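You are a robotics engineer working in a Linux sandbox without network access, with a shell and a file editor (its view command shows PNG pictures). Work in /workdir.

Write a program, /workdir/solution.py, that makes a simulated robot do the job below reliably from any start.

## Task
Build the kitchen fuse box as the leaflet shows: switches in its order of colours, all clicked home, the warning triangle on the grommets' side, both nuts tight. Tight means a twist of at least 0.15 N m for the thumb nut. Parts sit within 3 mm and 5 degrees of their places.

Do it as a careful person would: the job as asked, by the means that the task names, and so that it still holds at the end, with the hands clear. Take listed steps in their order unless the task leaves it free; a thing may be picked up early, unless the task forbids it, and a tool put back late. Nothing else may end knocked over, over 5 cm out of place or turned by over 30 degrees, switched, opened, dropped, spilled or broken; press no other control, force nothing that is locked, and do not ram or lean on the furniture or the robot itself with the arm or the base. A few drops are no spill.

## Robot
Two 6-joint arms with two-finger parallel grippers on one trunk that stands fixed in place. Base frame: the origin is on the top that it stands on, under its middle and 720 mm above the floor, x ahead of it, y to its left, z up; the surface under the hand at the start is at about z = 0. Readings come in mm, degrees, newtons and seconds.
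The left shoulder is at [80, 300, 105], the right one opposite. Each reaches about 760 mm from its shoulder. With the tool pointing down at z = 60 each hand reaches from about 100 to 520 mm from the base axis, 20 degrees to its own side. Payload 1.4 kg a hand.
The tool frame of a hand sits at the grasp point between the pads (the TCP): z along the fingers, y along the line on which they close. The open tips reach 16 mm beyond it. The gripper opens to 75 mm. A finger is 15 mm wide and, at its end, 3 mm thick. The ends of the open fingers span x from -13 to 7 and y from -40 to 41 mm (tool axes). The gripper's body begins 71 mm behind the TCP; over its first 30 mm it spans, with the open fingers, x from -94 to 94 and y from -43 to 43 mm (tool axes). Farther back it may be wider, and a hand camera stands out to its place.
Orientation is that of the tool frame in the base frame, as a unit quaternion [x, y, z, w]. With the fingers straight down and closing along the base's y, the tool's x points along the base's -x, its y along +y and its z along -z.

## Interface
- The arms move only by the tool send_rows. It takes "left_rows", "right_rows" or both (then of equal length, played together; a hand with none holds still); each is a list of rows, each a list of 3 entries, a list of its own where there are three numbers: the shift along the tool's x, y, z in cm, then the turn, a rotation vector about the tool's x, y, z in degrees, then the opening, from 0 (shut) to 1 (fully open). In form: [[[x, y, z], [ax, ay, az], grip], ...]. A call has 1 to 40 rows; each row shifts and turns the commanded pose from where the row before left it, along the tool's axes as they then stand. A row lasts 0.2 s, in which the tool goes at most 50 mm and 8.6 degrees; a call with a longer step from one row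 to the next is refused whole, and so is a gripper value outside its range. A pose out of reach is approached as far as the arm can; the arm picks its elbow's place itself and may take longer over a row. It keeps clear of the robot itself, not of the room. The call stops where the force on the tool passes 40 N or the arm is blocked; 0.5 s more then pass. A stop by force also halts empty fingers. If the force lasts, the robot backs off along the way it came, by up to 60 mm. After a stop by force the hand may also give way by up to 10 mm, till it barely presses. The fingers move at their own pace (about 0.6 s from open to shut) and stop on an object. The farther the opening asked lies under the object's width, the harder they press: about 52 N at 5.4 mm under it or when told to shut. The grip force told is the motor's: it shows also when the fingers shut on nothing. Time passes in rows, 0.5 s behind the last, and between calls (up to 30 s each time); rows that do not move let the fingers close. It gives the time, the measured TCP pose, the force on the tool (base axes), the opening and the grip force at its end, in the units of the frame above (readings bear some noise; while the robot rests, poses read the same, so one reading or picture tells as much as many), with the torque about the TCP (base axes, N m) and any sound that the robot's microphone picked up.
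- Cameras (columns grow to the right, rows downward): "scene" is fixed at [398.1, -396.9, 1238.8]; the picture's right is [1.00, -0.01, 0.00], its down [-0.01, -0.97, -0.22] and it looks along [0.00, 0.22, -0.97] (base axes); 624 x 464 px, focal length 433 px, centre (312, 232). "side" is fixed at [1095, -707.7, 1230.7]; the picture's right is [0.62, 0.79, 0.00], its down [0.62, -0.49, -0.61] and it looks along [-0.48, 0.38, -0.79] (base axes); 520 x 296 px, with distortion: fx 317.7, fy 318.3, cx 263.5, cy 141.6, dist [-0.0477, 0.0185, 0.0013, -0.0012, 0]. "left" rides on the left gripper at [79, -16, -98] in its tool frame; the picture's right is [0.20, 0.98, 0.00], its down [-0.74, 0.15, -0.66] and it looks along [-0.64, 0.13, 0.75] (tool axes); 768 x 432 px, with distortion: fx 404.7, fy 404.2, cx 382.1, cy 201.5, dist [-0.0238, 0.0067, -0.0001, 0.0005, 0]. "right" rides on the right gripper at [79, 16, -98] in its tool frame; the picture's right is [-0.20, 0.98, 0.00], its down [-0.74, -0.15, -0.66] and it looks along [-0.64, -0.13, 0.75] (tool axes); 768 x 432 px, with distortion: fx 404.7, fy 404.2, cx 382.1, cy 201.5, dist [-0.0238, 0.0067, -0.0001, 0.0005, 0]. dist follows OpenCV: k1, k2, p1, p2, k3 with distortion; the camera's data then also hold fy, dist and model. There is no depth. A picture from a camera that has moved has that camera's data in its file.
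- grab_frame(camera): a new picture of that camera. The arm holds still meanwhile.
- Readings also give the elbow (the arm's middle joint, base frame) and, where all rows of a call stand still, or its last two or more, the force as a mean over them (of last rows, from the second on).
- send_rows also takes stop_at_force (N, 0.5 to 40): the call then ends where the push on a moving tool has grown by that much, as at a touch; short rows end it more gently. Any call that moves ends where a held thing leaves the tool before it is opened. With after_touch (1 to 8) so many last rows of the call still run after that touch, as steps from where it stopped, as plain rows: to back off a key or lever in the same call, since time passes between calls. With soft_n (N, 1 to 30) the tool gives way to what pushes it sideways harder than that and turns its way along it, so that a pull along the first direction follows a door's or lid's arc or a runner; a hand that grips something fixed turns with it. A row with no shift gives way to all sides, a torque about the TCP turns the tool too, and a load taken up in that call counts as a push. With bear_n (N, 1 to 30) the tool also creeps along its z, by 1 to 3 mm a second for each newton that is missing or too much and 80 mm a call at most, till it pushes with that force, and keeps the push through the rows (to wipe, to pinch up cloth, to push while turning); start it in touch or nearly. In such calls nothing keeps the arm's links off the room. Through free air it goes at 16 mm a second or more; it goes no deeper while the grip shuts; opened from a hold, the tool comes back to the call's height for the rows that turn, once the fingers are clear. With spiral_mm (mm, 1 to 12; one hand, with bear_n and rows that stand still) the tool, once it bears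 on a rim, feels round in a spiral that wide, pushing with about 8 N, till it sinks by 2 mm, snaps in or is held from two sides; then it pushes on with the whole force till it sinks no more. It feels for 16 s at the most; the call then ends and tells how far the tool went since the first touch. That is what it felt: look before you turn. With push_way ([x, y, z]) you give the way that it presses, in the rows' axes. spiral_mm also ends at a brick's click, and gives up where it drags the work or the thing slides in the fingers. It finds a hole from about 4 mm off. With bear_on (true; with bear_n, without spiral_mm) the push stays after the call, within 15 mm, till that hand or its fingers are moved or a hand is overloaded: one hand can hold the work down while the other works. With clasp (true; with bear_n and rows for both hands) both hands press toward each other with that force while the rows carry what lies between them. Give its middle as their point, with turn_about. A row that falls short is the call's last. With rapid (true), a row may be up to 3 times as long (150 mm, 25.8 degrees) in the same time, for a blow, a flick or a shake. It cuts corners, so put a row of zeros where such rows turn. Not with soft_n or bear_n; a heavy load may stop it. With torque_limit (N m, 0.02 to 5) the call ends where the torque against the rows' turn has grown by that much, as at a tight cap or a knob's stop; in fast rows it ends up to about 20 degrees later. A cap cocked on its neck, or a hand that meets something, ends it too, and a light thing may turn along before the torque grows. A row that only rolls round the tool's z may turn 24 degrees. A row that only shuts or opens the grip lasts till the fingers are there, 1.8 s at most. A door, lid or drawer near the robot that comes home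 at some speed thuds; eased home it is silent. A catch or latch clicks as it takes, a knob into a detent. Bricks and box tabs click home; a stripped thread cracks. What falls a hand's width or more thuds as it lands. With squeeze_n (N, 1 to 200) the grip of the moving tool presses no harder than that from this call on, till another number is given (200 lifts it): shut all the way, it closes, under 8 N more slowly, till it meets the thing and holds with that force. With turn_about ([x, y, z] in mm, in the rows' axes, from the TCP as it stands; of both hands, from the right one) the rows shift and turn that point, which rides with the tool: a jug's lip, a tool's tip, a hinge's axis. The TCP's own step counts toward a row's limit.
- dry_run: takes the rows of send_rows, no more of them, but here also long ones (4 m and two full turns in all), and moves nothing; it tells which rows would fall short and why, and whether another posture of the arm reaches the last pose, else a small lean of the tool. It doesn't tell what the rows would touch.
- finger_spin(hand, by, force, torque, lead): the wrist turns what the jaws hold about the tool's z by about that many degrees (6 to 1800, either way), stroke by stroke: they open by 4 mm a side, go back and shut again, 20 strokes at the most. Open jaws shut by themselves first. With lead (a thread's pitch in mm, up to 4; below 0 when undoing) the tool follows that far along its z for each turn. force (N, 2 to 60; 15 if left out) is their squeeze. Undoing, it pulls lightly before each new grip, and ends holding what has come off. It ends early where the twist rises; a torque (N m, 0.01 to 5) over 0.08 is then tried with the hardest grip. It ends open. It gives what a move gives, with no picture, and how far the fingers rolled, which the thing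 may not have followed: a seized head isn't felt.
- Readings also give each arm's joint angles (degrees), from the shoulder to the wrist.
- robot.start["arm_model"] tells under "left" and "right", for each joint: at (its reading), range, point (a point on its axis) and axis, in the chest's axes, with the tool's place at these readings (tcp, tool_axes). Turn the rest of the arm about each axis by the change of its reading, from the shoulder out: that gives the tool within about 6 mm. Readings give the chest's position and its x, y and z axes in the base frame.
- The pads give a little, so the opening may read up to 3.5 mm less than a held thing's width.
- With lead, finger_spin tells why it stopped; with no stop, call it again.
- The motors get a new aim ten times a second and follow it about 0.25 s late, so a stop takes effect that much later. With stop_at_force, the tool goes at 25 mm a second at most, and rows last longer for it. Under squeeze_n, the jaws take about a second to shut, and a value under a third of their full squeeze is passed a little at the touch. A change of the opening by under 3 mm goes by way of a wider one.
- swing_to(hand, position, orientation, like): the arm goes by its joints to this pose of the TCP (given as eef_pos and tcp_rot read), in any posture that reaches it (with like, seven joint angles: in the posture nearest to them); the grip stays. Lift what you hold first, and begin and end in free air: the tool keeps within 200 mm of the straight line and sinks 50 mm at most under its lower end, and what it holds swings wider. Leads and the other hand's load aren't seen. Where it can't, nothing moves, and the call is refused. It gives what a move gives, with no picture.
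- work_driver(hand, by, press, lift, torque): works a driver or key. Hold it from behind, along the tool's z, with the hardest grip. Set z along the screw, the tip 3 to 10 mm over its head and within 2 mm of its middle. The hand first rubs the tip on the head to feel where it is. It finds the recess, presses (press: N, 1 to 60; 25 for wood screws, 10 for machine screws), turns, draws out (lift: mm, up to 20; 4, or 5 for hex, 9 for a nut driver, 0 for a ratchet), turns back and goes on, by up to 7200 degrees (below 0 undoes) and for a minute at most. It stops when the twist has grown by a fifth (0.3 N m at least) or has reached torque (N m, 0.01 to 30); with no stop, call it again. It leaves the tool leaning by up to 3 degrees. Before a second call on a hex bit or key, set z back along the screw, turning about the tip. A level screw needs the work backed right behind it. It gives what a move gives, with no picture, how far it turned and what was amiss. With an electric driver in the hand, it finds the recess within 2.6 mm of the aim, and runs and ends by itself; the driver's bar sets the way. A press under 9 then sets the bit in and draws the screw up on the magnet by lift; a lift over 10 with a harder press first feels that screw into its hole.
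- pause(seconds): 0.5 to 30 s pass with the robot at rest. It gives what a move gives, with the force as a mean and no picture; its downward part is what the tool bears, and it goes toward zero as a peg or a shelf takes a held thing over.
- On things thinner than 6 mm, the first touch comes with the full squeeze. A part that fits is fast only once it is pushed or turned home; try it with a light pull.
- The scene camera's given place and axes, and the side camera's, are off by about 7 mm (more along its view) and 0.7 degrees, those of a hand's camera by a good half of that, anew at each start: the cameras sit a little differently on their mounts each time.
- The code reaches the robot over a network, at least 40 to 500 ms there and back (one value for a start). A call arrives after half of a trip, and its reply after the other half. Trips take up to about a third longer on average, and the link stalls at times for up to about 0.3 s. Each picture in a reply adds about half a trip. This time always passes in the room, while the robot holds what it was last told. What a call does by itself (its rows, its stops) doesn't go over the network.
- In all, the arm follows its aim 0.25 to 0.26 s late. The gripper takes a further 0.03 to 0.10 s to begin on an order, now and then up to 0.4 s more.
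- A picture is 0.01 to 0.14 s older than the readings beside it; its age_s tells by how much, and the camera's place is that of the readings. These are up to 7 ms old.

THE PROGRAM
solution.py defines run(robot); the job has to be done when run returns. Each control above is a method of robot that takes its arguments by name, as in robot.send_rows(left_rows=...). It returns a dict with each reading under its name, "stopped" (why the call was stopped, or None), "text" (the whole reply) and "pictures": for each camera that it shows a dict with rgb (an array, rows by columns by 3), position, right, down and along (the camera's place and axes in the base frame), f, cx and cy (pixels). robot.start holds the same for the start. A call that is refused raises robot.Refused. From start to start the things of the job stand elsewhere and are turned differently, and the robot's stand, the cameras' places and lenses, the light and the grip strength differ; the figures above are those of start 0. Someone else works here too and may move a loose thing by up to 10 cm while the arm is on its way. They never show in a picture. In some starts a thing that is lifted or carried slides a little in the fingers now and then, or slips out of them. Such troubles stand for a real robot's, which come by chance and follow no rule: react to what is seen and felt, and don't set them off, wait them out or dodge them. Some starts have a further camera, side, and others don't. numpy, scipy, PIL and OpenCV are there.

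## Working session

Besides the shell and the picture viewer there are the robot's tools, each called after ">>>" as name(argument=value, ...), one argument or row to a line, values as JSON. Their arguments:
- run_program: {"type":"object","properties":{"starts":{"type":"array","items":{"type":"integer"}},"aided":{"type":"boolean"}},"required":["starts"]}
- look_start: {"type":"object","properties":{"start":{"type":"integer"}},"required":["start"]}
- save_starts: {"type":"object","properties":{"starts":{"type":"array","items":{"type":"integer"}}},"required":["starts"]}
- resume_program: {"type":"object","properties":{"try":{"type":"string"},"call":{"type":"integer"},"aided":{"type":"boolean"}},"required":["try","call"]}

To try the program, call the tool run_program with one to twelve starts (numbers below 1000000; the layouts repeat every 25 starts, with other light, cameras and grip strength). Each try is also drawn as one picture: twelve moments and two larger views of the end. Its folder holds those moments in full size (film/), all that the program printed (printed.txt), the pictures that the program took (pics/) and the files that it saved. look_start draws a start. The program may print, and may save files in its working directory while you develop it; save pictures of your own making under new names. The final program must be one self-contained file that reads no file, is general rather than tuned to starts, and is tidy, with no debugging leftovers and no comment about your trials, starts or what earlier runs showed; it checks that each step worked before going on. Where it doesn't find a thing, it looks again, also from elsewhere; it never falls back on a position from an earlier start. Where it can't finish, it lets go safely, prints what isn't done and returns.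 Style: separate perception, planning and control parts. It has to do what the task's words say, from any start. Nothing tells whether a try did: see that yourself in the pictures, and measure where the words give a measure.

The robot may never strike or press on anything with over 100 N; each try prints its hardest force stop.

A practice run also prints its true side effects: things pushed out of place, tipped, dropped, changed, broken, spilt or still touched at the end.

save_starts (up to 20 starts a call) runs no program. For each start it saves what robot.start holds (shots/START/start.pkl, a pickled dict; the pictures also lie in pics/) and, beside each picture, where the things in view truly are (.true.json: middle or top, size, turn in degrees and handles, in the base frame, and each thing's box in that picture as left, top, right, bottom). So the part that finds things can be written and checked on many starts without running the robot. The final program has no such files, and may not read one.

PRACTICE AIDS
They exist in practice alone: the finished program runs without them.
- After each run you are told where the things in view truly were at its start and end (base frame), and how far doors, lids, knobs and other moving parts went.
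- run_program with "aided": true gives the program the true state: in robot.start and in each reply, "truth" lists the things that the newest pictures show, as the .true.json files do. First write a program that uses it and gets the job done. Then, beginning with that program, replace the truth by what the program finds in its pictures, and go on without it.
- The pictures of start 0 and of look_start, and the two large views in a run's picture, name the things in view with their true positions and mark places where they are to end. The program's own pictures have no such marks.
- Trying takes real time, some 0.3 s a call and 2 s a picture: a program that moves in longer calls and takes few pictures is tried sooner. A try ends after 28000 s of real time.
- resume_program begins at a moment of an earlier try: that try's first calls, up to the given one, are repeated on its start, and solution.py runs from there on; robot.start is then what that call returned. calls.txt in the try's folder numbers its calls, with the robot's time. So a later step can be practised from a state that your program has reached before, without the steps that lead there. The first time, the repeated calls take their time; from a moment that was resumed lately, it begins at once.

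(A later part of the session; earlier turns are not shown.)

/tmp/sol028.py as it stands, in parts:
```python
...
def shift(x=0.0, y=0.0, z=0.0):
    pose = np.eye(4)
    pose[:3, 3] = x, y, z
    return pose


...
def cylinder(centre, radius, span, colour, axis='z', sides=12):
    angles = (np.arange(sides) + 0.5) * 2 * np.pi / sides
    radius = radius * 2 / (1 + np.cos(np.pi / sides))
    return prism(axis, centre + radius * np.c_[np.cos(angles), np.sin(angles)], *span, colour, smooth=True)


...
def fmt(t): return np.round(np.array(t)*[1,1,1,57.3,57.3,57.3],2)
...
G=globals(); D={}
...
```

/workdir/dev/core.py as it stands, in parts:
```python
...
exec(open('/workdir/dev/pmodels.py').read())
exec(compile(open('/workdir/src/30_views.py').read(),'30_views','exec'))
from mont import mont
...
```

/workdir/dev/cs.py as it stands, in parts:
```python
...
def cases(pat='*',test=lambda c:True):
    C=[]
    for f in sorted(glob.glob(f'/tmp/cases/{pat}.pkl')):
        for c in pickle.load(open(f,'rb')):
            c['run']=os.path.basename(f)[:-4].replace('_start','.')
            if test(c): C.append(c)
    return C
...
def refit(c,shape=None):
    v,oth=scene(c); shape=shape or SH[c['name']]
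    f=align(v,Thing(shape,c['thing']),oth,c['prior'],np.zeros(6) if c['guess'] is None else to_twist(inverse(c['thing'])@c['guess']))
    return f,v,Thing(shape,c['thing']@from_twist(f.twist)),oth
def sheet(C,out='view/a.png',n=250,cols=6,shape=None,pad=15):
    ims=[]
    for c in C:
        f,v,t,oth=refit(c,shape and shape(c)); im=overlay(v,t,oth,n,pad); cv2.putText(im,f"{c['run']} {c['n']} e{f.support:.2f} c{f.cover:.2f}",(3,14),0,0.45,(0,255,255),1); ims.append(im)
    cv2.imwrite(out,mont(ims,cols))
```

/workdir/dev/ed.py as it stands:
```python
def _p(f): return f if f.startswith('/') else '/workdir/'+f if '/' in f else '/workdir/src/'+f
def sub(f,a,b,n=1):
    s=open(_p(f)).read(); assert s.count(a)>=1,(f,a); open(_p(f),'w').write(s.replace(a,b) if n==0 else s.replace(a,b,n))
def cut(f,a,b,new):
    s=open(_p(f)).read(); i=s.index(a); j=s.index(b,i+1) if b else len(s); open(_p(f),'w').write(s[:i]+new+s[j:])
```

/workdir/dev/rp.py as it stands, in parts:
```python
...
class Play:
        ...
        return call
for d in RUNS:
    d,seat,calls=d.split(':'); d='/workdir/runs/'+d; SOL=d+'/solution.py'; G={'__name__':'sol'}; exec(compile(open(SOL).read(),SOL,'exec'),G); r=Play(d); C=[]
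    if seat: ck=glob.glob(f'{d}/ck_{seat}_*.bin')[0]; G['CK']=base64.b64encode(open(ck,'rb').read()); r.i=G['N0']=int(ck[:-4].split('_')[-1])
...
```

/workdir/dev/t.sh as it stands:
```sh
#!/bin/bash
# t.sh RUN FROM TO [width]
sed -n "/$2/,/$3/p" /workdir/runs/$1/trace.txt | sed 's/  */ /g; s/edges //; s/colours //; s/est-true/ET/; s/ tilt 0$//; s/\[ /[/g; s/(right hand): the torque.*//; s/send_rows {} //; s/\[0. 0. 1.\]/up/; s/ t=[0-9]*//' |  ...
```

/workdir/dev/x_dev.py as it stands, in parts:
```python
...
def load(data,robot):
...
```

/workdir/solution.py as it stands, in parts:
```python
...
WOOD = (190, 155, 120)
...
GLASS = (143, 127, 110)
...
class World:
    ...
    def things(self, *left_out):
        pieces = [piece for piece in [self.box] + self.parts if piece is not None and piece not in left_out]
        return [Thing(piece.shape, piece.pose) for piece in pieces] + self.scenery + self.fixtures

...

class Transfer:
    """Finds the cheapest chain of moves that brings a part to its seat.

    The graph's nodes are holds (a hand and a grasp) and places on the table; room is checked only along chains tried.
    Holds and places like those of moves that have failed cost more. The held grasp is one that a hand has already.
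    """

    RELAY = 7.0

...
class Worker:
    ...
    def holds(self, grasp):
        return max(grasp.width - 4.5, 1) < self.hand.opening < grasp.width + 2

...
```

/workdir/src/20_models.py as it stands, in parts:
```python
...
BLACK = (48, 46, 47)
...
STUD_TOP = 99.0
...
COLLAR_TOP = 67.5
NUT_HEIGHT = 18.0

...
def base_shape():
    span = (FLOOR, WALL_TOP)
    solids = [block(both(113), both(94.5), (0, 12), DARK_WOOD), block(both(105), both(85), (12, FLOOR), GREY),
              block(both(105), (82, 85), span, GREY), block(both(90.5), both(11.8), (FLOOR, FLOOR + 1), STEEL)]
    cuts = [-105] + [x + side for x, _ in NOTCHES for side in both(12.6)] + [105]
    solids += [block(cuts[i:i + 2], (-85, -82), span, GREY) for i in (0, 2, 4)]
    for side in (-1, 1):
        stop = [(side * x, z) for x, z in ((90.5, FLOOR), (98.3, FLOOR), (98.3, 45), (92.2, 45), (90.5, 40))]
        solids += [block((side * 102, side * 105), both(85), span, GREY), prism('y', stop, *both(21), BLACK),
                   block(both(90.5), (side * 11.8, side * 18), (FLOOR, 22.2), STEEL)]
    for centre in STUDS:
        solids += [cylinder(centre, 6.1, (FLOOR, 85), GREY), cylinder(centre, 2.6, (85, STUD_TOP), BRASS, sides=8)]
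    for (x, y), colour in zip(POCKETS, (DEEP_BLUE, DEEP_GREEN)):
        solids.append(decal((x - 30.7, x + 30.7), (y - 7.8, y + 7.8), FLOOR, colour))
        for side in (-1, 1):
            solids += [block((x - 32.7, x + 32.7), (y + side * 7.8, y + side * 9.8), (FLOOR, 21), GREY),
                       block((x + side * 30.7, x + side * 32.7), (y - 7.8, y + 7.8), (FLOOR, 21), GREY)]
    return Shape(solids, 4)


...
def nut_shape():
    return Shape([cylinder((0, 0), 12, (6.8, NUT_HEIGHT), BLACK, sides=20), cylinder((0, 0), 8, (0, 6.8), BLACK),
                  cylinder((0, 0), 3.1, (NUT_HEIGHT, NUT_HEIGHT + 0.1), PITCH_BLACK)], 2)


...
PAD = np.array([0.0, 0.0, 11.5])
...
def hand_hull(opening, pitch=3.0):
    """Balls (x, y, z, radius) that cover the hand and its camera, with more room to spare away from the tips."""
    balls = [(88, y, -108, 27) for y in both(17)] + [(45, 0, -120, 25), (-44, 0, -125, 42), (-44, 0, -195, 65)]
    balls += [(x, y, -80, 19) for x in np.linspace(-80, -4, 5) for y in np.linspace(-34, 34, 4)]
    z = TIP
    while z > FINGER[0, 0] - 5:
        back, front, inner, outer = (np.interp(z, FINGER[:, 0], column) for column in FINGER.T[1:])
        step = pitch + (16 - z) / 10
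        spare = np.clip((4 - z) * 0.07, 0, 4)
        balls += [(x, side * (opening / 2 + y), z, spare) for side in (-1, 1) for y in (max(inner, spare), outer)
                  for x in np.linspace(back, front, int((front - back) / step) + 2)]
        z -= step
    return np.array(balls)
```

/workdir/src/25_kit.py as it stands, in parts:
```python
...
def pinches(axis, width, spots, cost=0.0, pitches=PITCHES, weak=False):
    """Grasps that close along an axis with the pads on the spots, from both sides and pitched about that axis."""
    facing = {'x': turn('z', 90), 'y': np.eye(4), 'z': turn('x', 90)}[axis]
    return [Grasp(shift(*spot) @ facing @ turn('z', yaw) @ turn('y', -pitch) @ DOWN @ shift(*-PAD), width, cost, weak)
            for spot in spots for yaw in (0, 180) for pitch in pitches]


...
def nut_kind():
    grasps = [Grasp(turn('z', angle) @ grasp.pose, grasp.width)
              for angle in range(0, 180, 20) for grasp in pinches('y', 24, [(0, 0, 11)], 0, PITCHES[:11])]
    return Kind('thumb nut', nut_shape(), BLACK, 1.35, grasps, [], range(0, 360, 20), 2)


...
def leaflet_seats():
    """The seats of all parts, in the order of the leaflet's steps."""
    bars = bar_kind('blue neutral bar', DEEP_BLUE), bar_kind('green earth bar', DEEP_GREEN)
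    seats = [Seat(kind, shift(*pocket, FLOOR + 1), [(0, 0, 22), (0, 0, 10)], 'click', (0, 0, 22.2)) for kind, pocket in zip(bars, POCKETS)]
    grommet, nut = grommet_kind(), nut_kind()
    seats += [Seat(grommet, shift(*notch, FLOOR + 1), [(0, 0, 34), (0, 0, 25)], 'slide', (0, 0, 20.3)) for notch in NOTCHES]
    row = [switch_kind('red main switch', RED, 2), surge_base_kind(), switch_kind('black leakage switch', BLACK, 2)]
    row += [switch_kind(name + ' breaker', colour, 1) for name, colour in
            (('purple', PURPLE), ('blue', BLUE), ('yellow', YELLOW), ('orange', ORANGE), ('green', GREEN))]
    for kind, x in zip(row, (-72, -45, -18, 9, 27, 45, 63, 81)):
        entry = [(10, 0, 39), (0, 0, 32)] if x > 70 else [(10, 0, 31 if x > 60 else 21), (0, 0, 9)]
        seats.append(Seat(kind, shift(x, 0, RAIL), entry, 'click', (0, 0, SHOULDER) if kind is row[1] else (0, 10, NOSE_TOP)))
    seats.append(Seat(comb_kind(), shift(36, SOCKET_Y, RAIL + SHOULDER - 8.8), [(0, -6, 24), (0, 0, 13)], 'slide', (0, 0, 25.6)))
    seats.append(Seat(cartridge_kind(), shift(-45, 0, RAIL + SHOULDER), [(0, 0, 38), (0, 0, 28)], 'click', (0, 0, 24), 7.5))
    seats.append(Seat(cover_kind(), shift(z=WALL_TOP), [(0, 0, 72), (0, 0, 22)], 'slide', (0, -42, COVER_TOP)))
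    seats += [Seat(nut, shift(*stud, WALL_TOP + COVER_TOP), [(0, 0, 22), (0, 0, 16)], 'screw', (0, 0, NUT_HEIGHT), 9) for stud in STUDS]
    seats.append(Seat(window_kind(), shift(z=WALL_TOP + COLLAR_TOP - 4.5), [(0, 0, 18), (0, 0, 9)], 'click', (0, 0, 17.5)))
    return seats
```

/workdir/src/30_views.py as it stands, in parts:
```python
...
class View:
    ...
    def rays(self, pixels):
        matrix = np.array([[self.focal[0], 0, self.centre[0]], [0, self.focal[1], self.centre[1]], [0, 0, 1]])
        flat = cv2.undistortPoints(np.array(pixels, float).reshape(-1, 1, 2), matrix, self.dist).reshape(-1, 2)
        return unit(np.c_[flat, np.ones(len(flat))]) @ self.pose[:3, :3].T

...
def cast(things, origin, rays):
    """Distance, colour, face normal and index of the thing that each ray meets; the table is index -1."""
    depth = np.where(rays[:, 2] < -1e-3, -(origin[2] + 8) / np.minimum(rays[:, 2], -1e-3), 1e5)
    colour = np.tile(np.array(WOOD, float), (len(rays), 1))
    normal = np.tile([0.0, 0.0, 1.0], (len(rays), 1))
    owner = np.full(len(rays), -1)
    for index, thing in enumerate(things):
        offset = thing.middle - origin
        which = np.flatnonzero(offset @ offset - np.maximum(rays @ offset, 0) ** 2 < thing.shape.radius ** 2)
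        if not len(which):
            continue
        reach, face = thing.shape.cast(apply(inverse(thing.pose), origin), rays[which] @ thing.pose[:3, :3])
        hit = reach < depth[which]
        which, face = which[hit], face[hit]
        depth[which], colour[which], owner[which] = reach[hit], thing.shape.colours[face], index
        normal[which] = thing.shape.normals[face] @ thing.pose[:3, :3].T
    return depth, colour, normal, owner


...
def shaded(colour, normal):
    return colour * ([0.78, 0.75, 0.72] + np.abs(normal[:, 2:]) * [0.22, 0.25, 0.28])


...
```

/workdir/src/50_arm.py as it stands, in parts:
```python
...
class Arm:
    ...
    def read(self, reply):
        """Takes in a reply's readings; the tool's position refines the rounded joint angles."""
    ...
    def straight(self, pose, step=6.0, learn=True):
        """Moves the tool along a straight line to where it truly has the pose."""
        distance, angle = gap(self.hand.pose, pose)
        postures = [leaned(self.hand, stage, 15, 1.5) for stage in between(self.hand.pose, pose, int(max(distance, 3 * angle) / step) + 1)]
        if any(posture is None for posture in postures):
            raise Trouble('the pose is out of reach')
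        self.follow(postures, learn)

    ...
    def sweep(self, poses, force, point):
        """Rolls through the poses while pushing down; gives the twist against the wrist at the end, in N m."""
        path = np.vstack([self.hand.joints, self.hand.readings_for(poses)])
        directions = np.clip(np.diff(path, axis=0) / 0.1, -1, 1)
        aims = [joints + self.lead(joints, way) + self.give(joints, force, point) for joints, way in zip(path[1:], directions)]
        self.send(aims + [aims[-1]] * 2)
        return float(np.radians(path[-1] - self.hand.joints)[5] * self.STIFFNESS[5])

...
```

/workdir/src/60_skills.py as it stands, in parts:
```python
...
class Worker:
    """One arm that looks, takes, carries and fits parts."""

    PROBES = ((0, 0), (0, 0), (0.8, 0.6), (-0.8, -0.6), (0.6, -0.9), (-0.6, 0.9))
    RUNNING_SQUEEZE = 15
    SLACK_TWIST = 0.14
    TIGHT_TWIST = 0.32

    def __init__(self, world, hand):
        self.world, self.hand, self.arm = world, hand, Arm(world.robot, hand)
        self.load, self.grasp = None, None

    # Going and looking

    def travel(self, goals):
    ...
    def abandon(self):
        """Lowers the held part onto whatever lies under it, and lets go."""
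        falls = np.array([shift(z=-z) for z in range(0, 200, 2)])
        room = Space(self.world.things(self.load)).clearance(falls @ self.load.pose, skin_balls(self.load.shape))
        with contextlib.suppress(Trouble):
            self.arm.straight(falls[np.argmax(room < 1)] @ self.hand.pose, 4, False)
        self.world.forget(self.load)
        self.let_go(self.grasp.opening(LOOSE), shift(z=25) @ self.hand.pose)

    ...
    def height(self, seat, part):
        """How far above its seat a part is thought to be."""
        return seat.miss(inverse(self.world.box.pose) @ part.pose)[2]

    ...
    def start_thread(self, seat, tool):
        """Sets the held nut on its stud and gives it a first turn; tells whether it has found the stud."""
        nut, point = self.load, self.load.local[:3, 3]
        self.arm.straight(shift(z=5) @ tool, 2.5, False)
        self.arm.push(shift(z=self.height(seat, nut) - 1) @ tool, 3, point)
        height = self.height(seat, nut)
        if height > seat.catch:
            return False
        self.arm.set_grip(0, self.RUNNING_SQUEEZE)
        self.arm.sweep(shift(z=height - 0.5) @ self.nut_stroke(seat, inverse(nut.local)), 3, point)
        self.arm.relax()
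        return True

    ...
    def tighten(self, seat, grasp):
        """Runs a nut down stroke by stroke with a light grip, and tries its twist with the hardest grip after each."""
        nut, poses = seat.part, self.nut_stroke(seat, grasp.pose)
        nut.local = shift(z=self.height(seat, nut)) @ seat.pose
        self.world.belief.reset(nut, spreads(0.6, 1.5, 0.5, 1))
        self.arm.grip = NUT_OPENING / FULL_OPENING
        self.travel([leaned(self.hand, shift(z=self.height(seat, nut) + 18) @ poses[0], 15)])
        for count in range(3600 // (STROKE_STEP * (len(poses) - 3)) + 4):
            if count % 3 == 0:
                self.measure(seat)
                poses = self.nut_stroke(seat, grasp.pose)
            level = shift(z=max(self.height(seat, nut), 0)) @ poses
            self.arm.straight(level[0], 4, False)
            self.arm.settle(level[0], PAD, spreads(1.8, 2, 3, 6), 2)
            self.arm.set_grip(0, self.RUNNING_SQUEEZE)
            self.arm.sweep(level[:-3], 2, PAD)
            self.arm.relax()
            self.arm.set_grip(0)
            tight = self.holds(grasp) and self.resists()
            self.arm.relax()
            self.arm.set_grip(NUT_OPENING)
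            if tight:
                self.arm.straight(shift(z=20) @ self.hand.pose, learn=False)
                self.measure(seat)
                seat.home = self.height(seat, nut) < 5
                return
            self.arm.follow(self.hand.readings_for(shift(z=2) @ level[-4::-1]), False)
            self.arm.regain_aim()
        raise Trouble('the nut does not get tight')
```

View /workdir/view/a.png

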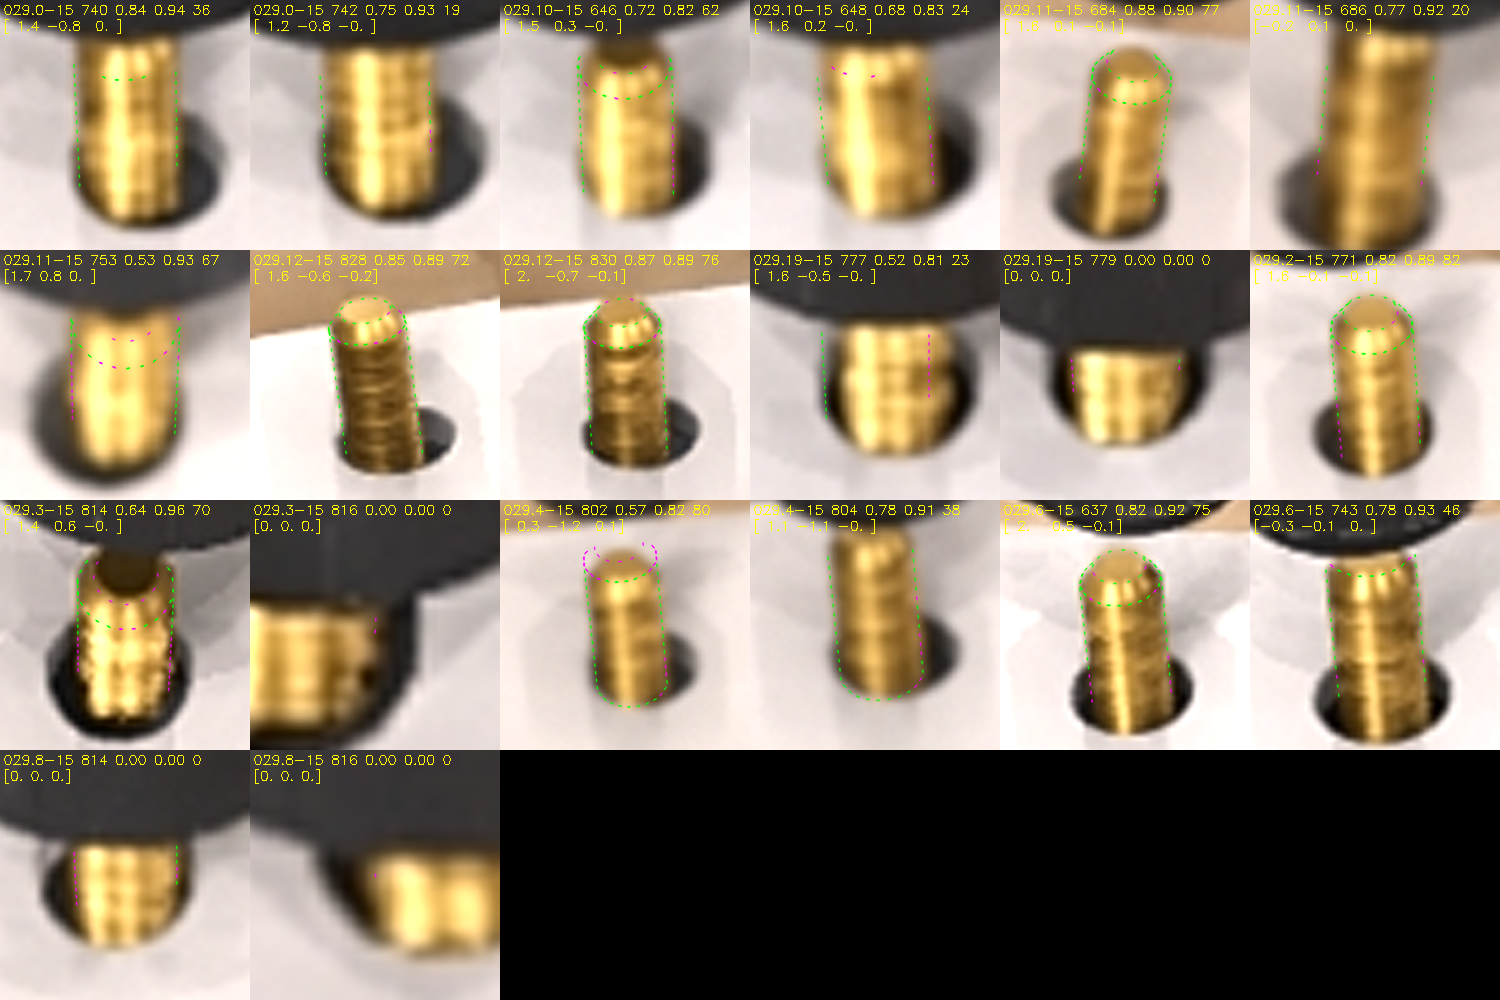

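```bash
cd /workdir; python - <<'E'
import pickle,numpy as np
from scipy.spatial.transform import Rotation as R
np.set_printoptions(precision=2,suppress=True)
for run,s,ns in (('11','left',(685,687,688,694,695,696,700,701,705,706,754,756,757,758,759)),('12','left',(863,865,866,867,868,871,872))):
  L={e[3]:e for e in pickle.load(open(f'runs/029_start{run}/log.pkl','rb'))}
  for n in ns:
    o=L[n][2]; 
    if s+'_eef_pos' not in o: continue
    Rm=R.from_quat(o[s+'_tcp_rot']).as_matrix()
    print(n,o[s+'_eef_pos'],Rm[2],o[s+'_contact_force'],o[s+'_moment'],o[s+'_joint angles'])
E
dev/t.sh 029_start12 "\[862" "SEATED" 130 | grep -v "fit box\|cover"; dev/t.sh 029_start11 "\[753" "SEATED" 130 | grep -v "fit box\|cover"
```

```text
685 [389.7, 198.0, 123.1] [-0.35  0.01 -0.94] [-1.7, 0.3, -1.2] [-0.01, 0.0, -0.01] [20.1, 18.4, 0.0, 82.5, 83.4, 110.3, 100.8]
687 [388.7, 199.1, 120.2] [-0.35 -0.   -0.94] [-3.0, 1.0, 0.8] [-0.01, -0.08, 0.01] [19.9, 17.3, 0.0, 84.6, 81.6, 110.3, 100.6]
688 [388.8, 198.2, 120.7] [-0.35 -0.   -0.94] [-3.6, 1.4, -0.8] [0.0, -0.03, 0.0] [20.0, 17.4, 0.0, 84.4, 81.8, 110.2, 100.7]
694 [389.3, 198.0, 124.5] [-0.36  0.01 -0.93] [0.9, -0.2, -0.4] [0.01, -0.03, 0.02] [20.1, 18.3, 0.0, 82.4, 83.6, 110.4, 100.7]
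695 [388.2, 198.4, 120.2] [-0.36  0.01 -0.93] [2.9, -1.3, 4.6] [0.02, 0.08, -0.04] [20.2, 17.9, 0.0, 83.9, 82.5, 110.5, 100.9]
696 [387.9, 199.4, 120.3] [-0.36  0.01 -0.93] [-2.0, 0.8, 1.5] [0.01, -0.03, -0.01] [20.0, 17.9, 0.0, 83.9, 82.6, 110.4, 100.9]
700 [388.9, 197.3, 120.2] [-0.35  0.01 -0.94] [-0.8, -0.5, 5.1] [-0.01, -0.02, -0.03] [20.1, 18.1, 0.0, 83.6, 82.6, 110.2, 100.9]
701 [388.4, 197.2, 120.4] [-0.35  0.01 -0.94] [0.6, 0.0, 1.8] [0.0, -0.03, 0.01] [20.2, 18.1, 0.0, 83.6, 82.7, 110.2, 100.9]
705 [388.3, 199.5, 120.4] [-0.36  0.01 -0.93] [2.5, -1.8, 5.9] [0.03, 0.08, -0.02] [19.9, 17.8, 0.0, 83.9, 82.5, 110.4, 100.5]
706 [388.0, 199.8, 120.3] [-0.35  0.01 -0.94] [1.2, 0.0, 2.5] [0.02, 0.01, 0.05] [19.9, 17.8, 0.0, 83.9, 82.6, 110.4, 100.5]
754 [392.0, 202.0, 128.1] [ 0.07 -0.01 -1.  ] [0.8, -0.6, -1.1] [-0.01, 0.01, -0.02] [7.4, 11.8, 0.0, 91.6, 75.2, 86.1, 103.0]
756 [392.4, 201.5, 128.2] [ 0.07 -0.01 -1.  ] [1.8, -1.2, -0.2] [0.02, -0.03, -0.01] [7.5, 11.8, 0.0, 91.6, 75.2, 86.1, 103.6]
757 [392.4, 202.2, 128.0] [ 0.07 -0.01 -1.  ] [-0.2, -0.3, 0.5] [-0.02, 0.01, 0.0] [7.5, 11.8, 0.0, 91.6, 75.2, 86.3, 103.6]
758 [392.9, 201.3, 118.2] [ 0.09 -0.02 -1.  ] [-1.8, 0.2, -0.6] [-0.03, -0.21, 0.06] [7.2, 11.5, 0.0, 94.5, 72.0, 85.4, 102.8]
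759 [392.6, 200.8, 117.8] [ 0.08 -0.02 -1.  ] [-0.5, -0.7, 1.2] [-0.02, -0.06, -0.02] [7.4, 11.5, 0.0, 94.5, 72.0, 85.5, 102.8]
863 [396.1, 100.4, 128.1] [-0.19 -0.05 -0.98] [0.5, -0.7, 0.0] [-0.01, 0.02, -0.01] [29.3, 24.4, 0.0, 72.9, 81.8, 101.4, 99.3]
865 [395.3, 99.7, 127.4] [-0.19 -0.04 -0.98] [-0.6, 1.4, -1.4] [0.0, -0.06, 0.01] [29.4, 24.5, 0.0, 72.9, 81.8, 101.4, 99.1]
866 [395.4, 99.9, 127.5] [-0.2  -0.04 -0.98] [-0.9, 1.1, -1.2] [0.0, -0.03, -0.02] [29.5, 24.5, 0.0, 72.9, 81.8, 101.5, 99.1]
867 [394.6, 99.1, 120.7] [-0.19 -0.06 -0.98] [0.0, 0.6, 0.8] [0.03, -0.04, -0.02] [29.5, 23.5, 0.0, 76.0, 79.1, 101.3, 99.4]
868 [394.4, 100.0, 120.3] [-0.19 -0.05 -0.98] [-1.5, 0.6, -0.4] [-0.03, -0.04, -0.03] [29.4, 23.6, 0.0, 75.9, 79.2, 101.3, 99.4]
871 [393.6, 101.2, 122.4] [-0.2  -0.05 -0.98] [2.2, -1.4, 5.6] [0.08, 0.07, 0.03] [29.4, 23.8, 0.0, 75.1, 80.4, 101.5, 99.3]
872 [393.5, 101.5, 122.5] [-0.2  -0.04 -0.98] [1.1, -0.8, 1.2] [-0.07, 0.03, 0.02] [29.4, 23.8, 0.0, 75.1, 80.4, 101.6, 99.3]
 [862] fit thumb nut 0.69 of 68, 0.90 [-0.79 -0.31 0.31 -0.85 1.45 0.04] 
 [864] fit thumb nut 0.73 of 69, 0.91 [-0. -0.02 -0.04 -0.07 -0.1 0.05] 
 settled 1.05 [866] off [0.53 0.05 17.13 -0.07 -0.06 179.61] F [-0.9, 1.1, -1.2] w 23.5 
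 push 3 [868] off [0.47 -0.79 9.93 -0.76 -0.6 179.93] F [-1.5, 0.6, -0.4] w 23.5 
 [870] fit thumb nut 0.69 of 69, 0.91 [0.1 0.05 0.06 0.08 -0.09 0.08] 
 settled 0.94 [870] off [0.1 -0.47 16.86 0.2 0.3 -179.79] F [-1.0, 0.7, -2.1] w 23.5 
 push 3 [872] off [-1.3 -1.41 12.37 -0.05 -0.27 179.91] F [1.1, -0.8, 1.2] w 23.5 
 [874] fit thumb nut 0.70 of 69, 0.91 [0.07 0.04 0.08 0.01 -0.02 0.07] 
 settled 0.46 [877] off [0.61 0.57 15.63 -0.51 -0.12 179.96] F [0.6, -1.0, 1.1] w 23.5 
 push 3 [879] off [1.5 -0.36 6.16 -0.03 -0.08 -180. ] F [0.1, 0.0, 1.8] w 23.5 
 sweep 29 twist -0.04 M [-0.21, -0.01, 0.1] j6 -113 16.7 [881] off [-1.8 0.42 5.78 -0.08 0.18 -35.68] F [3.1, -2.6, 3.0] w 24.1 
 [884] SEATED thumb nut False [-0.67 0.44 5.81 0.02 0.05 0. ]
 [753] fit thumb nut 0.65 of 67, 0.77 [-0.07 -0.16 0.66 0.32 -1.34 0.07] 
 [755] fit thumb nut 0.65 of 67, 0.77 [-0.04 -0.04 0.26 0.19 -0.43 0.04] 
 settled 1.00 [757] off [-0.02 -0.27 16.5 0.99 0.44 168.39] F [-0.2, -0.3, 0.5] w 23.8 
 push 3 [759] off [1.78 0.07 6.16 -0.15 -0.42 167.75] F [-0.5, -0.7, 1.2] w 23.8 
 sweep 31 twist -0.10 M [-0.01, -0.03, 0.13] j6 -113 17.8 [761] off [-0.4 0.89 5.46 0.73 -0.21 -63.17] F [3.7, -1.9, 2.7] w 24.2 
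 [764] SEATED thumb nut False [-0.23 0.83 5.59 0.57 -0.31 -0. ]
```

```bash
cd /workdir; export OMP_NUM_THREADS=1 OPENBLAS_NUM_THREADS=1; python - <<'E'
exec(open('/workdir/dev/ed.py').read())
f='src/20_models.py'
sub(f,'NUT_HEIGHT = 18.0','NUT_HEIGHT = 16.3')
sub(f,'cylinder(centre, 2.6, (85, STUD_TOP)','cylinder(centre, 2.9, (85, STUD_TOP)')
sub(f,'''cylinder((0, 0), 12, (6.8, NUT_HEIGHT), BLACK, sides=20), cylinder((0, 0), 8, (0, 6.8), BLACK),
                  cylinder((0, 0), 3.1,''','''cylinder((0, 0), 12.45, (4.9, NUT_HEIGHT), BLACK, sides=20), cylinder((0, 0), 8.1, (0, 4.9), BLACK),
                  cylinder((0, 0), 3.3,''')
sub(f,'''for y in np.linspace(-34, 34, 4)]
''','''for y in np.linspace(-34, 34, 4)]
    balls += [(x, side * (opening / 2 + y), -56, 11) for x in (-85, -72) for side in (-1, 1) for y in (5, 17)]
''')
f='src/25_kit.py'
sub(f,"pinches('y', 24, [(0, 0, 11)]","pinches('y', 24.4, [(0, 0, 10.4)]")
sub(f,"(0, 0, NUT_HEIGHT), 9)","(0, 0, NUT_HEIGHT), 9.5)")
f='src/60_skills.py'
sub(f,'''    SLACK_TWIST = 0.14
''','''    SPIRAL = np.array([shift(*(0.7 + step / 20) * np.array([np.cos(step / 2), np.sin(step / 2)])) for step in range(38)])
    SLACK_TWIST = 0.18
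''')
sub(f,'''        self.arm.straight(shift(z=5) @ tool, 2.5, False)
''','''        self.arm.straight(shift(z=5) @ tool, 2.5, False)
        if self.height(seat, nut) > seat.catch:
            self.arm.sweep(shift(z=self.height(seat, nut) - 2) @ self.SPIRAL @ tool, 3, point)
''')
sub(f,'''        """Sets the held nut on its stud and gives it a first turn; tells whether it has found the stud."""''','''        """Sets the held nut on its stud, feeling round for it if need be, and gives it a first turn; tells whether it is on."""''')
sub(f,'''            self.arm.sweep(level[:-3], 2, PAD)
''','''            with contextlib.suppress(Trouble):
                self.arm.sweep(level[:-3], 2, PAD)
''')
f='src/50_arm.py'
sub(f,'''        """Rolls through the poses while pushing down; gives the twist against the wrist at the end, in N m."""''','''        """Goes through the poses while pushing down; gives the twist against a clockwise turn at the end, in N m."""''')
sub(f,'''        return float(np.radians(path[-1] - self.hand.joints)[5] * self.STIFFNESS[5])''','''        return self.reply[self.side + '_moment'][2]''')
E
cat > /tmp/a.py <<'E'
exec(open('/workdir/dev/cs.py').read())
C=cases('029*-17',lambda c:c['name']=='clear window')+cases('028*',lambda c:c['name']=='clear window' and c['state']!='loose')
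S=[];seen={}
for c in C:
    k=c['run']+c['state']; seen[k]=seen.get(k,0)+1
    if seen[k] in ((1,2,3,7) if c['state']=='held' else (2,)): S.append(c); print(c['run'],c['n'],c['state'],np.round(c['fit'][:3],2),fmt(c['twist']))
sheet(S[:20],n=300,cols=5,pad=5)
E
python /tmp/a.py; dev/t.sh 029_start10 "seat 17" "Trying" 140 | grep -v "fit box\|cover" | head -24
```

```text
029.0-17 1120 loose [  0.81   0.98 132.  ] [-0.93 -1.38  0.98 -0.71 -0.01  0.1 ]
029.0-17 1128 held [  0.55   0.75 110.  ] [ 0.79  0.01  0.77 -1.04  0.21  0.27]
029.0-17 1130 held [  0.46   0.71 103.  ] [-0.5   0.15 -0.09 -0.18 -0.11 -0.26]
029.10-17 990 loose [  0.79   1.   124.  ] [-0.67  0.5   0.78  0.53  0.11 -0.13]
029.10-17 997 held [  0.46   0.77 103.  ] [ 0.93  0.15 -0.18 -1.53 -0.04  0.53]
029.10-17 999 held [  0.45   0.76 101.  ] [-1.14  0.27  3.13 -0.55  1.53  0.52]
029.10-17 1006 held [  0.47   0.77 104.  ] [-2.21  0.08  2.7   0.62  0.67  0.66]
029.10-17 1040 held [  0.42   0.77 104.  ] [ 0.04  0.2  -0.09  0.54 -0.2   0.12]
029.2-17 1141 loose [  0.73   0.99 117.  ] [-0.19  0.4   0.95 -0.53  0.02 -0.04]
029.2-17 1148 held [ 0.41  0.81 87.  ] [ 0.68  0.27  0.4  -0.86  0.06 -0.39]
029.2-17 1150 held [ 0.4   0.81 86.  ] [0.03 0.09 0.04 0.11 0.02 0.07]
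029.4-17 1186 loose [  0.74   0.98 131.  ] [-0.72 -0.34 -0.02 -0.68  0.06  0.3 ]
029.4-17 1194 held [  0.45   0.79 100.  ] [-0.06  0.18  0.34 -0.88  0.13 -0.17]
029.4-17 1196 held [  0.43   0.77 100.  ] [-0.18 -0.05  0.21 -0.47 -0.08  0.05]
028.1 333 held [ 0.77  0.97 93.  ] [-0.75  0.9   0.23  0.16 -0.02 -0.54]
028.1 1213 held [ 0.48  0.76 96.  ] [ 0.44  0.16  0.93 -1.12 -0.17  0.02]
028.1 1215 held [ 0.46  0.72 95.  ] [ 0.11  0.    0.12 -0.31 -0.02  0.02]
[984] === seat 17 clear window wall 4275 robot 2355
 [984] take clear window [227. -419. 10.] right slant 0 width 10.2 at [-0. 0. 24.5]
 [987] fit clear window 0.90 of 284, 1.00 [0.07 -0.12 0.6 -0.21 -0.12 0.05] ET [-2.2 0.3 1.6] yaw 0.6
 [990] fit clear window 0.79 of 124, 1.00 [-0.67 0.5 0.78 0.53 0.11 -0.13] ET [-2.6 0.3 1.8] yaw 0.5
 settled 0.53 [990] off F [0.7, 0.2, -0.6] w 23.4 
 settled 0.55 [992] off F [-1.7, -0.2, -0.3] w 23.4 
 [993] width 11.0
 [993] insert
 [997] fit clear window 0.46 of 103, 0.77 [0.93 0.15 -0.18 -1.53 -0.04 0.53] ET [-2.1 -0.1 2.4] yaw 0.7
 [999] fit clear window 0.45 of 101, 0.76 [-1.14 0.27 3.13 -0.55 1.53 0.52] ET [-1.8 1.3 5.2] yaw 0.5 tilt 1
 settled 0.91 [1001] off [-0.06 -0. 10.08 -0.64 -0.18 0.12] F [-1.0, 0.9, -1.3] w 10.9 
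 push 4 [1003] off [0.69 -0.49 8.79 0.73 0.04 -0.16] F [-3.4, -0.5, 2.3] w 10.9 
 push 8 [1004] off [1.15 -1.33 8.28 0.36 -0.16 -0.14] F [-3.4, -0.7, 7.1] w 10.9 
 [1006] fit clear window 0.47 of 104, 0.77 [-2.21 0.08 2.7 0.62 0.67 0.66] ET [-2.5 3. 7.5] yaw 1.6 tilt 3
 [1008] fit clear window 0.49 of 105, 0.76 [-0.25 0.07 0.17 0.19 -0.06 0.4 ] ET [-1.9 2.3 7.1] yaw 2.5 tilt 2
 settled 1.76 [1018] off [-0.88 0.18 11.23 -0.08 0.18 0.43] F [-2.6, -0.3, 0.0] w 10.9 
 push 4 [1020] off [-0.75 -0.52 11.6 0.81 0.38 0.2 ] F [-3.5, -0.3, 1.6] w 10.9 
 push 8 [1021] off [-0.38 -0.73 11.14 0.53 0.19 0.2 ] F [-1.5, 0.0, 7.0] w 10.9 
 [1023] fit clear window 0.47 of 104, 0.77 [-0.21 0.21 0.07 0.56 -0.15 0.11] ET [-2.2 3.9 7.6] yaw 2.5 tilt 2
 [1025] fit clear window 0.46 of 104, 0.76 [0.16 0.2 -0. 0.58 -0.03 0.02] ET [-1.6 3.3 7.1] yaw 2.4 tilt 2
 settled 4.29 [1035] off [-1.35 0.07 10.96 0.15 0.41 0.8 ] F [-1.7, -0.8, 0.4] w 10.9 
 push 4 [1037] off [-0.48 -0.08 10.82 0.39 0.45 0.48] F [-3.4, -1.7, 1.9] w 10.9 
 push 8 [1038] off [-0.41 -0.56 10.46 0.24 0.34 0.44] F [-2.7, -0.9, 5.7] w 10.9 
 [1040] fit clear window 0.42 of 104, 0.77 [0.04 0.2 -0.09 0.54 -0.2 0.12] ET [-1.7 3.4 7.9] yaw 2.7 tilt 2
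```

View /workdir/view/a.png

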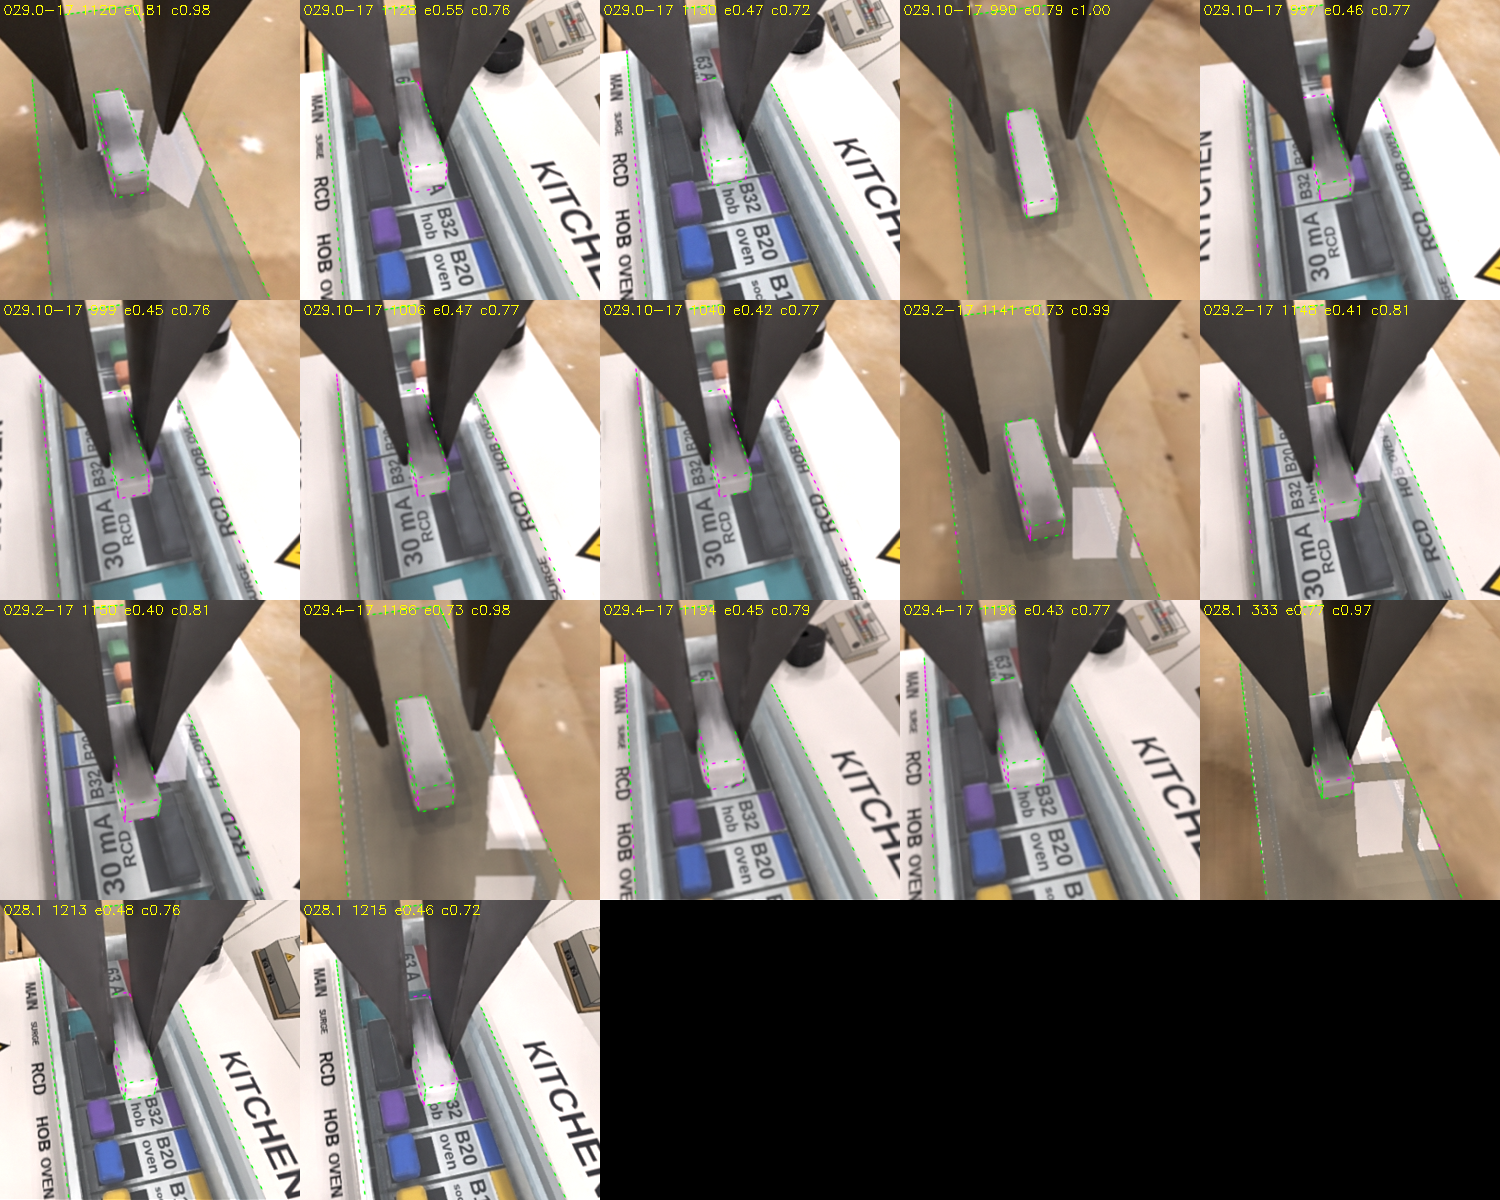

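```bash
cd /workdir; export OMP_NUM_THREADS=1 OPENBLAS_NUM_THREADS=1; python - <<'E'
exec(open('/workdir/dev/ed.py').read())
f='src/30_views.py'
sub(f,'''    return depth, colour, normal, owner
''','''    clear = (colour == GLASS).all(1)
    if clear.any():
        behind = cast([thing for thing in things if thing is not things[owner[clear][0]]], origin, rays[clear])
        colour[clear] = np.rint(shaded(*behind[1:3]) * GLASS / WOOD)
    return depth, colour, normal, owner
''')
sub(f,'''    """Distance, colour, face normal and index of the thing that each ray meets; the table is index -1."""''','''    """Distance, colour, face normal and index of the thing that each ray meets; the table is index -1. Glass tints what is behind it."""''')
E
cat > /tmp/a.py <<'E'
exec(open('/workdir/dev/cs.py').read())
C=cases('029*-17',lambda c:c['name']=='clear window' and c['state']!='loose')+cases('028*',lambda c:c['name']=='clear window' and c['state']!='loose')
S=[];seen={}
for c in C:
    k=c['run']+c['state']; seen[k]=seen.get(k,0)+1
    if seen[k]<4:
        S.append(c); f=refit(c)[0]; print(c['run'],c['n'],c['state'],np.round(c['fit'][:3],2),fmt(c['twist']),'->',f,fmt(f.twist))
sheet(S[:20],n=300,cols=5,pad=5)
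E
python /tmp/a.py
cat > /tmp/b.py <<'E'
import sys; sys.argv=['x']; src=open('/workdir/dev/rp.py').read(); exec(src[:src.index('for d in RUNS')]); import numpy as np
d='/workdir/runs/029_start10'; G={'__name__':'sol'}; exec(compile(open(d+'/solution.py').read(),'s','exec'),G); r=Play(d); ck=glob.glob(f'{d}/ck_17_*.bin')[0]; G['CK']=base64.b64encode(open(ck,'rb').read()); r.i=G['N0']=984; r.end=2000; G['dump']=lambda *a:None
T=G['Transfer']; old=T.onward_move
def om(s,h):
    m=old(s,h); o=sys.__stdout__; i=s.holds.index((h,s.held))
    print(m,len(s.places),np.isfinite(s.at_places[:,i]).sum(),np.isfinite(s.at_places).sum(0),s.at_seat.min(0),s.held.pose,file=o); raise SystemExit
T.onward_move=om; os.chdir('/tmp'); G['run'](r)
E
python /tmp/b.py | cut -c1-220
```

```text
029.0-17 1128 held [  0.55   0.75 110.  ] [ 0.79  0.01  0.77 -1.04  0.21  0.27] -> edges 0.85 of 112, colours 0.88 [ 1.87  0.03  0.77 -0.79  0.44  0.2 ]
029.0-17 1130 held [  0.46   0.71 103.  ] [-0.5   0.15 -0.09 -0.18 -0.11 -0.26] -> edges 0.88 of 102, colours 0.87 [-0.38  0.15 -0.15  0.01 -0.12 -0.28]
029.0-17 1138 seat [  0.57   0.7  266.  ] [-0.34  3.52  2.66 -0.55  0.16 -0.14] -> edges 0.64 of 265, colours 0.83 [-0.2   0.44  3.02  0.03  0.55  0.11]
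029.10-17 997 held [  0.46   0.77 103.  ] [ 0.93  0.15 -0.18 -1.53 -0.04  0.53] -> edges 0.70 of 104, colours 0.83 [ 0.16  0.1  -0.16 -1.74 -0.24  0.48]
029.10-17 999 held [  0.45   0.76 101.  ] [-1.14  0.27  3.13 -0.55  1.53  0.52] -> edges 0.61 of 104, colours 0.82 [ 0.26 -0.38 -0.07 -1.02  0.04 -0.14]
029.10-17 1006 held [  0.47   0.77 104.  ] [-2.21  0.08  2.7   0.62  0.67  0.66] -> edges 0.54 of 102, colours 0.80 [ 0.82  0.1  -2.01  0.14 -1.16 -0.74]
029.2-17 1148 held [ 0.41  0.81 87.  ] [ 0.68  0.27  0.4  -0.86  0.06 -0.39] -> edges 0.69 of 87, colours 0.82 [ 0.63  0.2   0.49 -1.01  0.02 -0.27]
029.2-17 1150 held [ 0.4   0.81 86.  ] [0.03 0.09 0.04 0.11 0.02 0.07] -> edges 0.60 of 87, colours 0.80 [-0.23  0.27 -0.27  0.26  0.06 -0.16]
029.2-17 1157 seat [  0.56   0.81 175.  ] [ 4.13 -3.04 -0.3   1.71  1.12  0.54] -> edges 0.67 of 236, colours 0.74 [ 1.2   0.07  0.91 -2.89  0.4   0.  ]
029.4-17 1194 held [  0.45   0.79 100.  ] [-0.06  0.18  0.34 -0.88  0.13 -0.17] -> edges 0.77 of 104, colours 0.89 [-0.06  0.18  0.26 -0.62  0.16 -0.15]
029.4-17 1196 held [  0.43   0.77 100.  ] [-0.18 -0.05  0.21 -0.47 -0.08  0.05] -> edges 0.78 of 107, colours 0.86 [ 1.44 -0.01  0.07  0.04  0.36  0.1 ]
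029.4-17 1211 seat [  0.62   0.73 236.  ] [ 2.35  4.28 -3.36 -0.72 -0.52  0.14] -> edges 0.57 of 190, colours 0.80 [-1.3   0.64 -1.32 -1.31 -0.3   0.11]
028.1 333 held [ 0.77  0.97 93.  ] [-0.75  0.9   0.23  0.16 -0.02 -0.54] -> edges 0.77 of 93, colours 0.97 [-0.75  0.9   0.23  0.16 -0.02 -0.54]
028.1 1213 held [ 0.48  0.76 96.  ] [ 0.44  0.16  0.93 -1.12 -0.17  0.02] -> edges 0.87 of 98, colours 0.85 [ 1.98  0.17  0.88 -0.63  0.31  0.07]
028.1 1215 held [ 0.46  0.72 95.  ] [ 0.11  0.    0.12 -0.31 -0.02  0.02] -> edges 0.83 of 95, colours 0.86 [ 0.14  0.01  0.02 -0.16  0.    0.03]
028.1 1234 seat [  0.5    0.72 269.  ] [-1.92  2.58 -1.35 -1.51  0.66  0.43] -> edges 0.64 of 272, colours 0.79 [-3.2  -0.82  1.83  0.76  1.02  0.89]
None 300 0 [ 87  87  78  79  65  67  52  58  39   0  83  83  75  73  65  63  57  53  45   0  97  91  86  79  77  61  60  49  41   0   0  95  90  85  77  75  61  59  50  41   0   0   0   0   0   0   0   0   0
   0   0   0   0   0   0   0   0   0   0   0   0   0   0   0   0   0   0   0   0   0   0 147 147 133 137 103 129  87 118  68   0 148 149 127 137 105 128  87 114  66   0 159 149 143 131 116 111  94
 104  69   0   0 159 157 143 136 114 124  89 116  61   0   0   0   0   0   0   0   0   0   0   0   0   0   0   0   0   0   0   0   0   0   0   0   0   0   0   0   0   0   0   0] [ inf  inf  inf  inf  inf 1.2   inf 0.56  
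 0.56 1.27 0.85  inf 0.26  inf 0.3   inf 0.56 0.84  inf  inf  inf  inf  inf  inf  inf  inf  inf  inf  inf  inf  inf  inf  inf 0.26  inf 0.3   inf 0.56 0.84  inf 0.   0.03 0.03 0.13 0.13 0.3  0.3
 0.56 0.56 0.84 0.   0.03 0.03 0.13 0.13 0.3  0.3  0.56 0.56 0.84 0.15 0.03  inf 0.13  inf 0.3   inf 0.56  inf 0.84  inf 0.15 0.03  inf 0.13  inf 0.3   inf 0.56  inf 0.84  inf 0.03 0.13 0.62 0.3
 0.3  0.93  inf 0.03 0.13 0.13 0.3  0.3  0.56 1.4  0.03 0.13 0.13 0.3  0.3  0.56 1.4  0.03 0.13 0.62 0.3  0.3  0.93  inf 0.  ] [[-1.    0.05  0.    3.06]
 [ 0.05  1.   -0.05 -1.09]
 [-0.01 -0.05 -1.   20.83]
 [ 0.    0.    0.    1.  ]]
done 17 retries 1|Trying again, as the clear window does not go in.|[105 t=2959] wall 16 robot 0|
```

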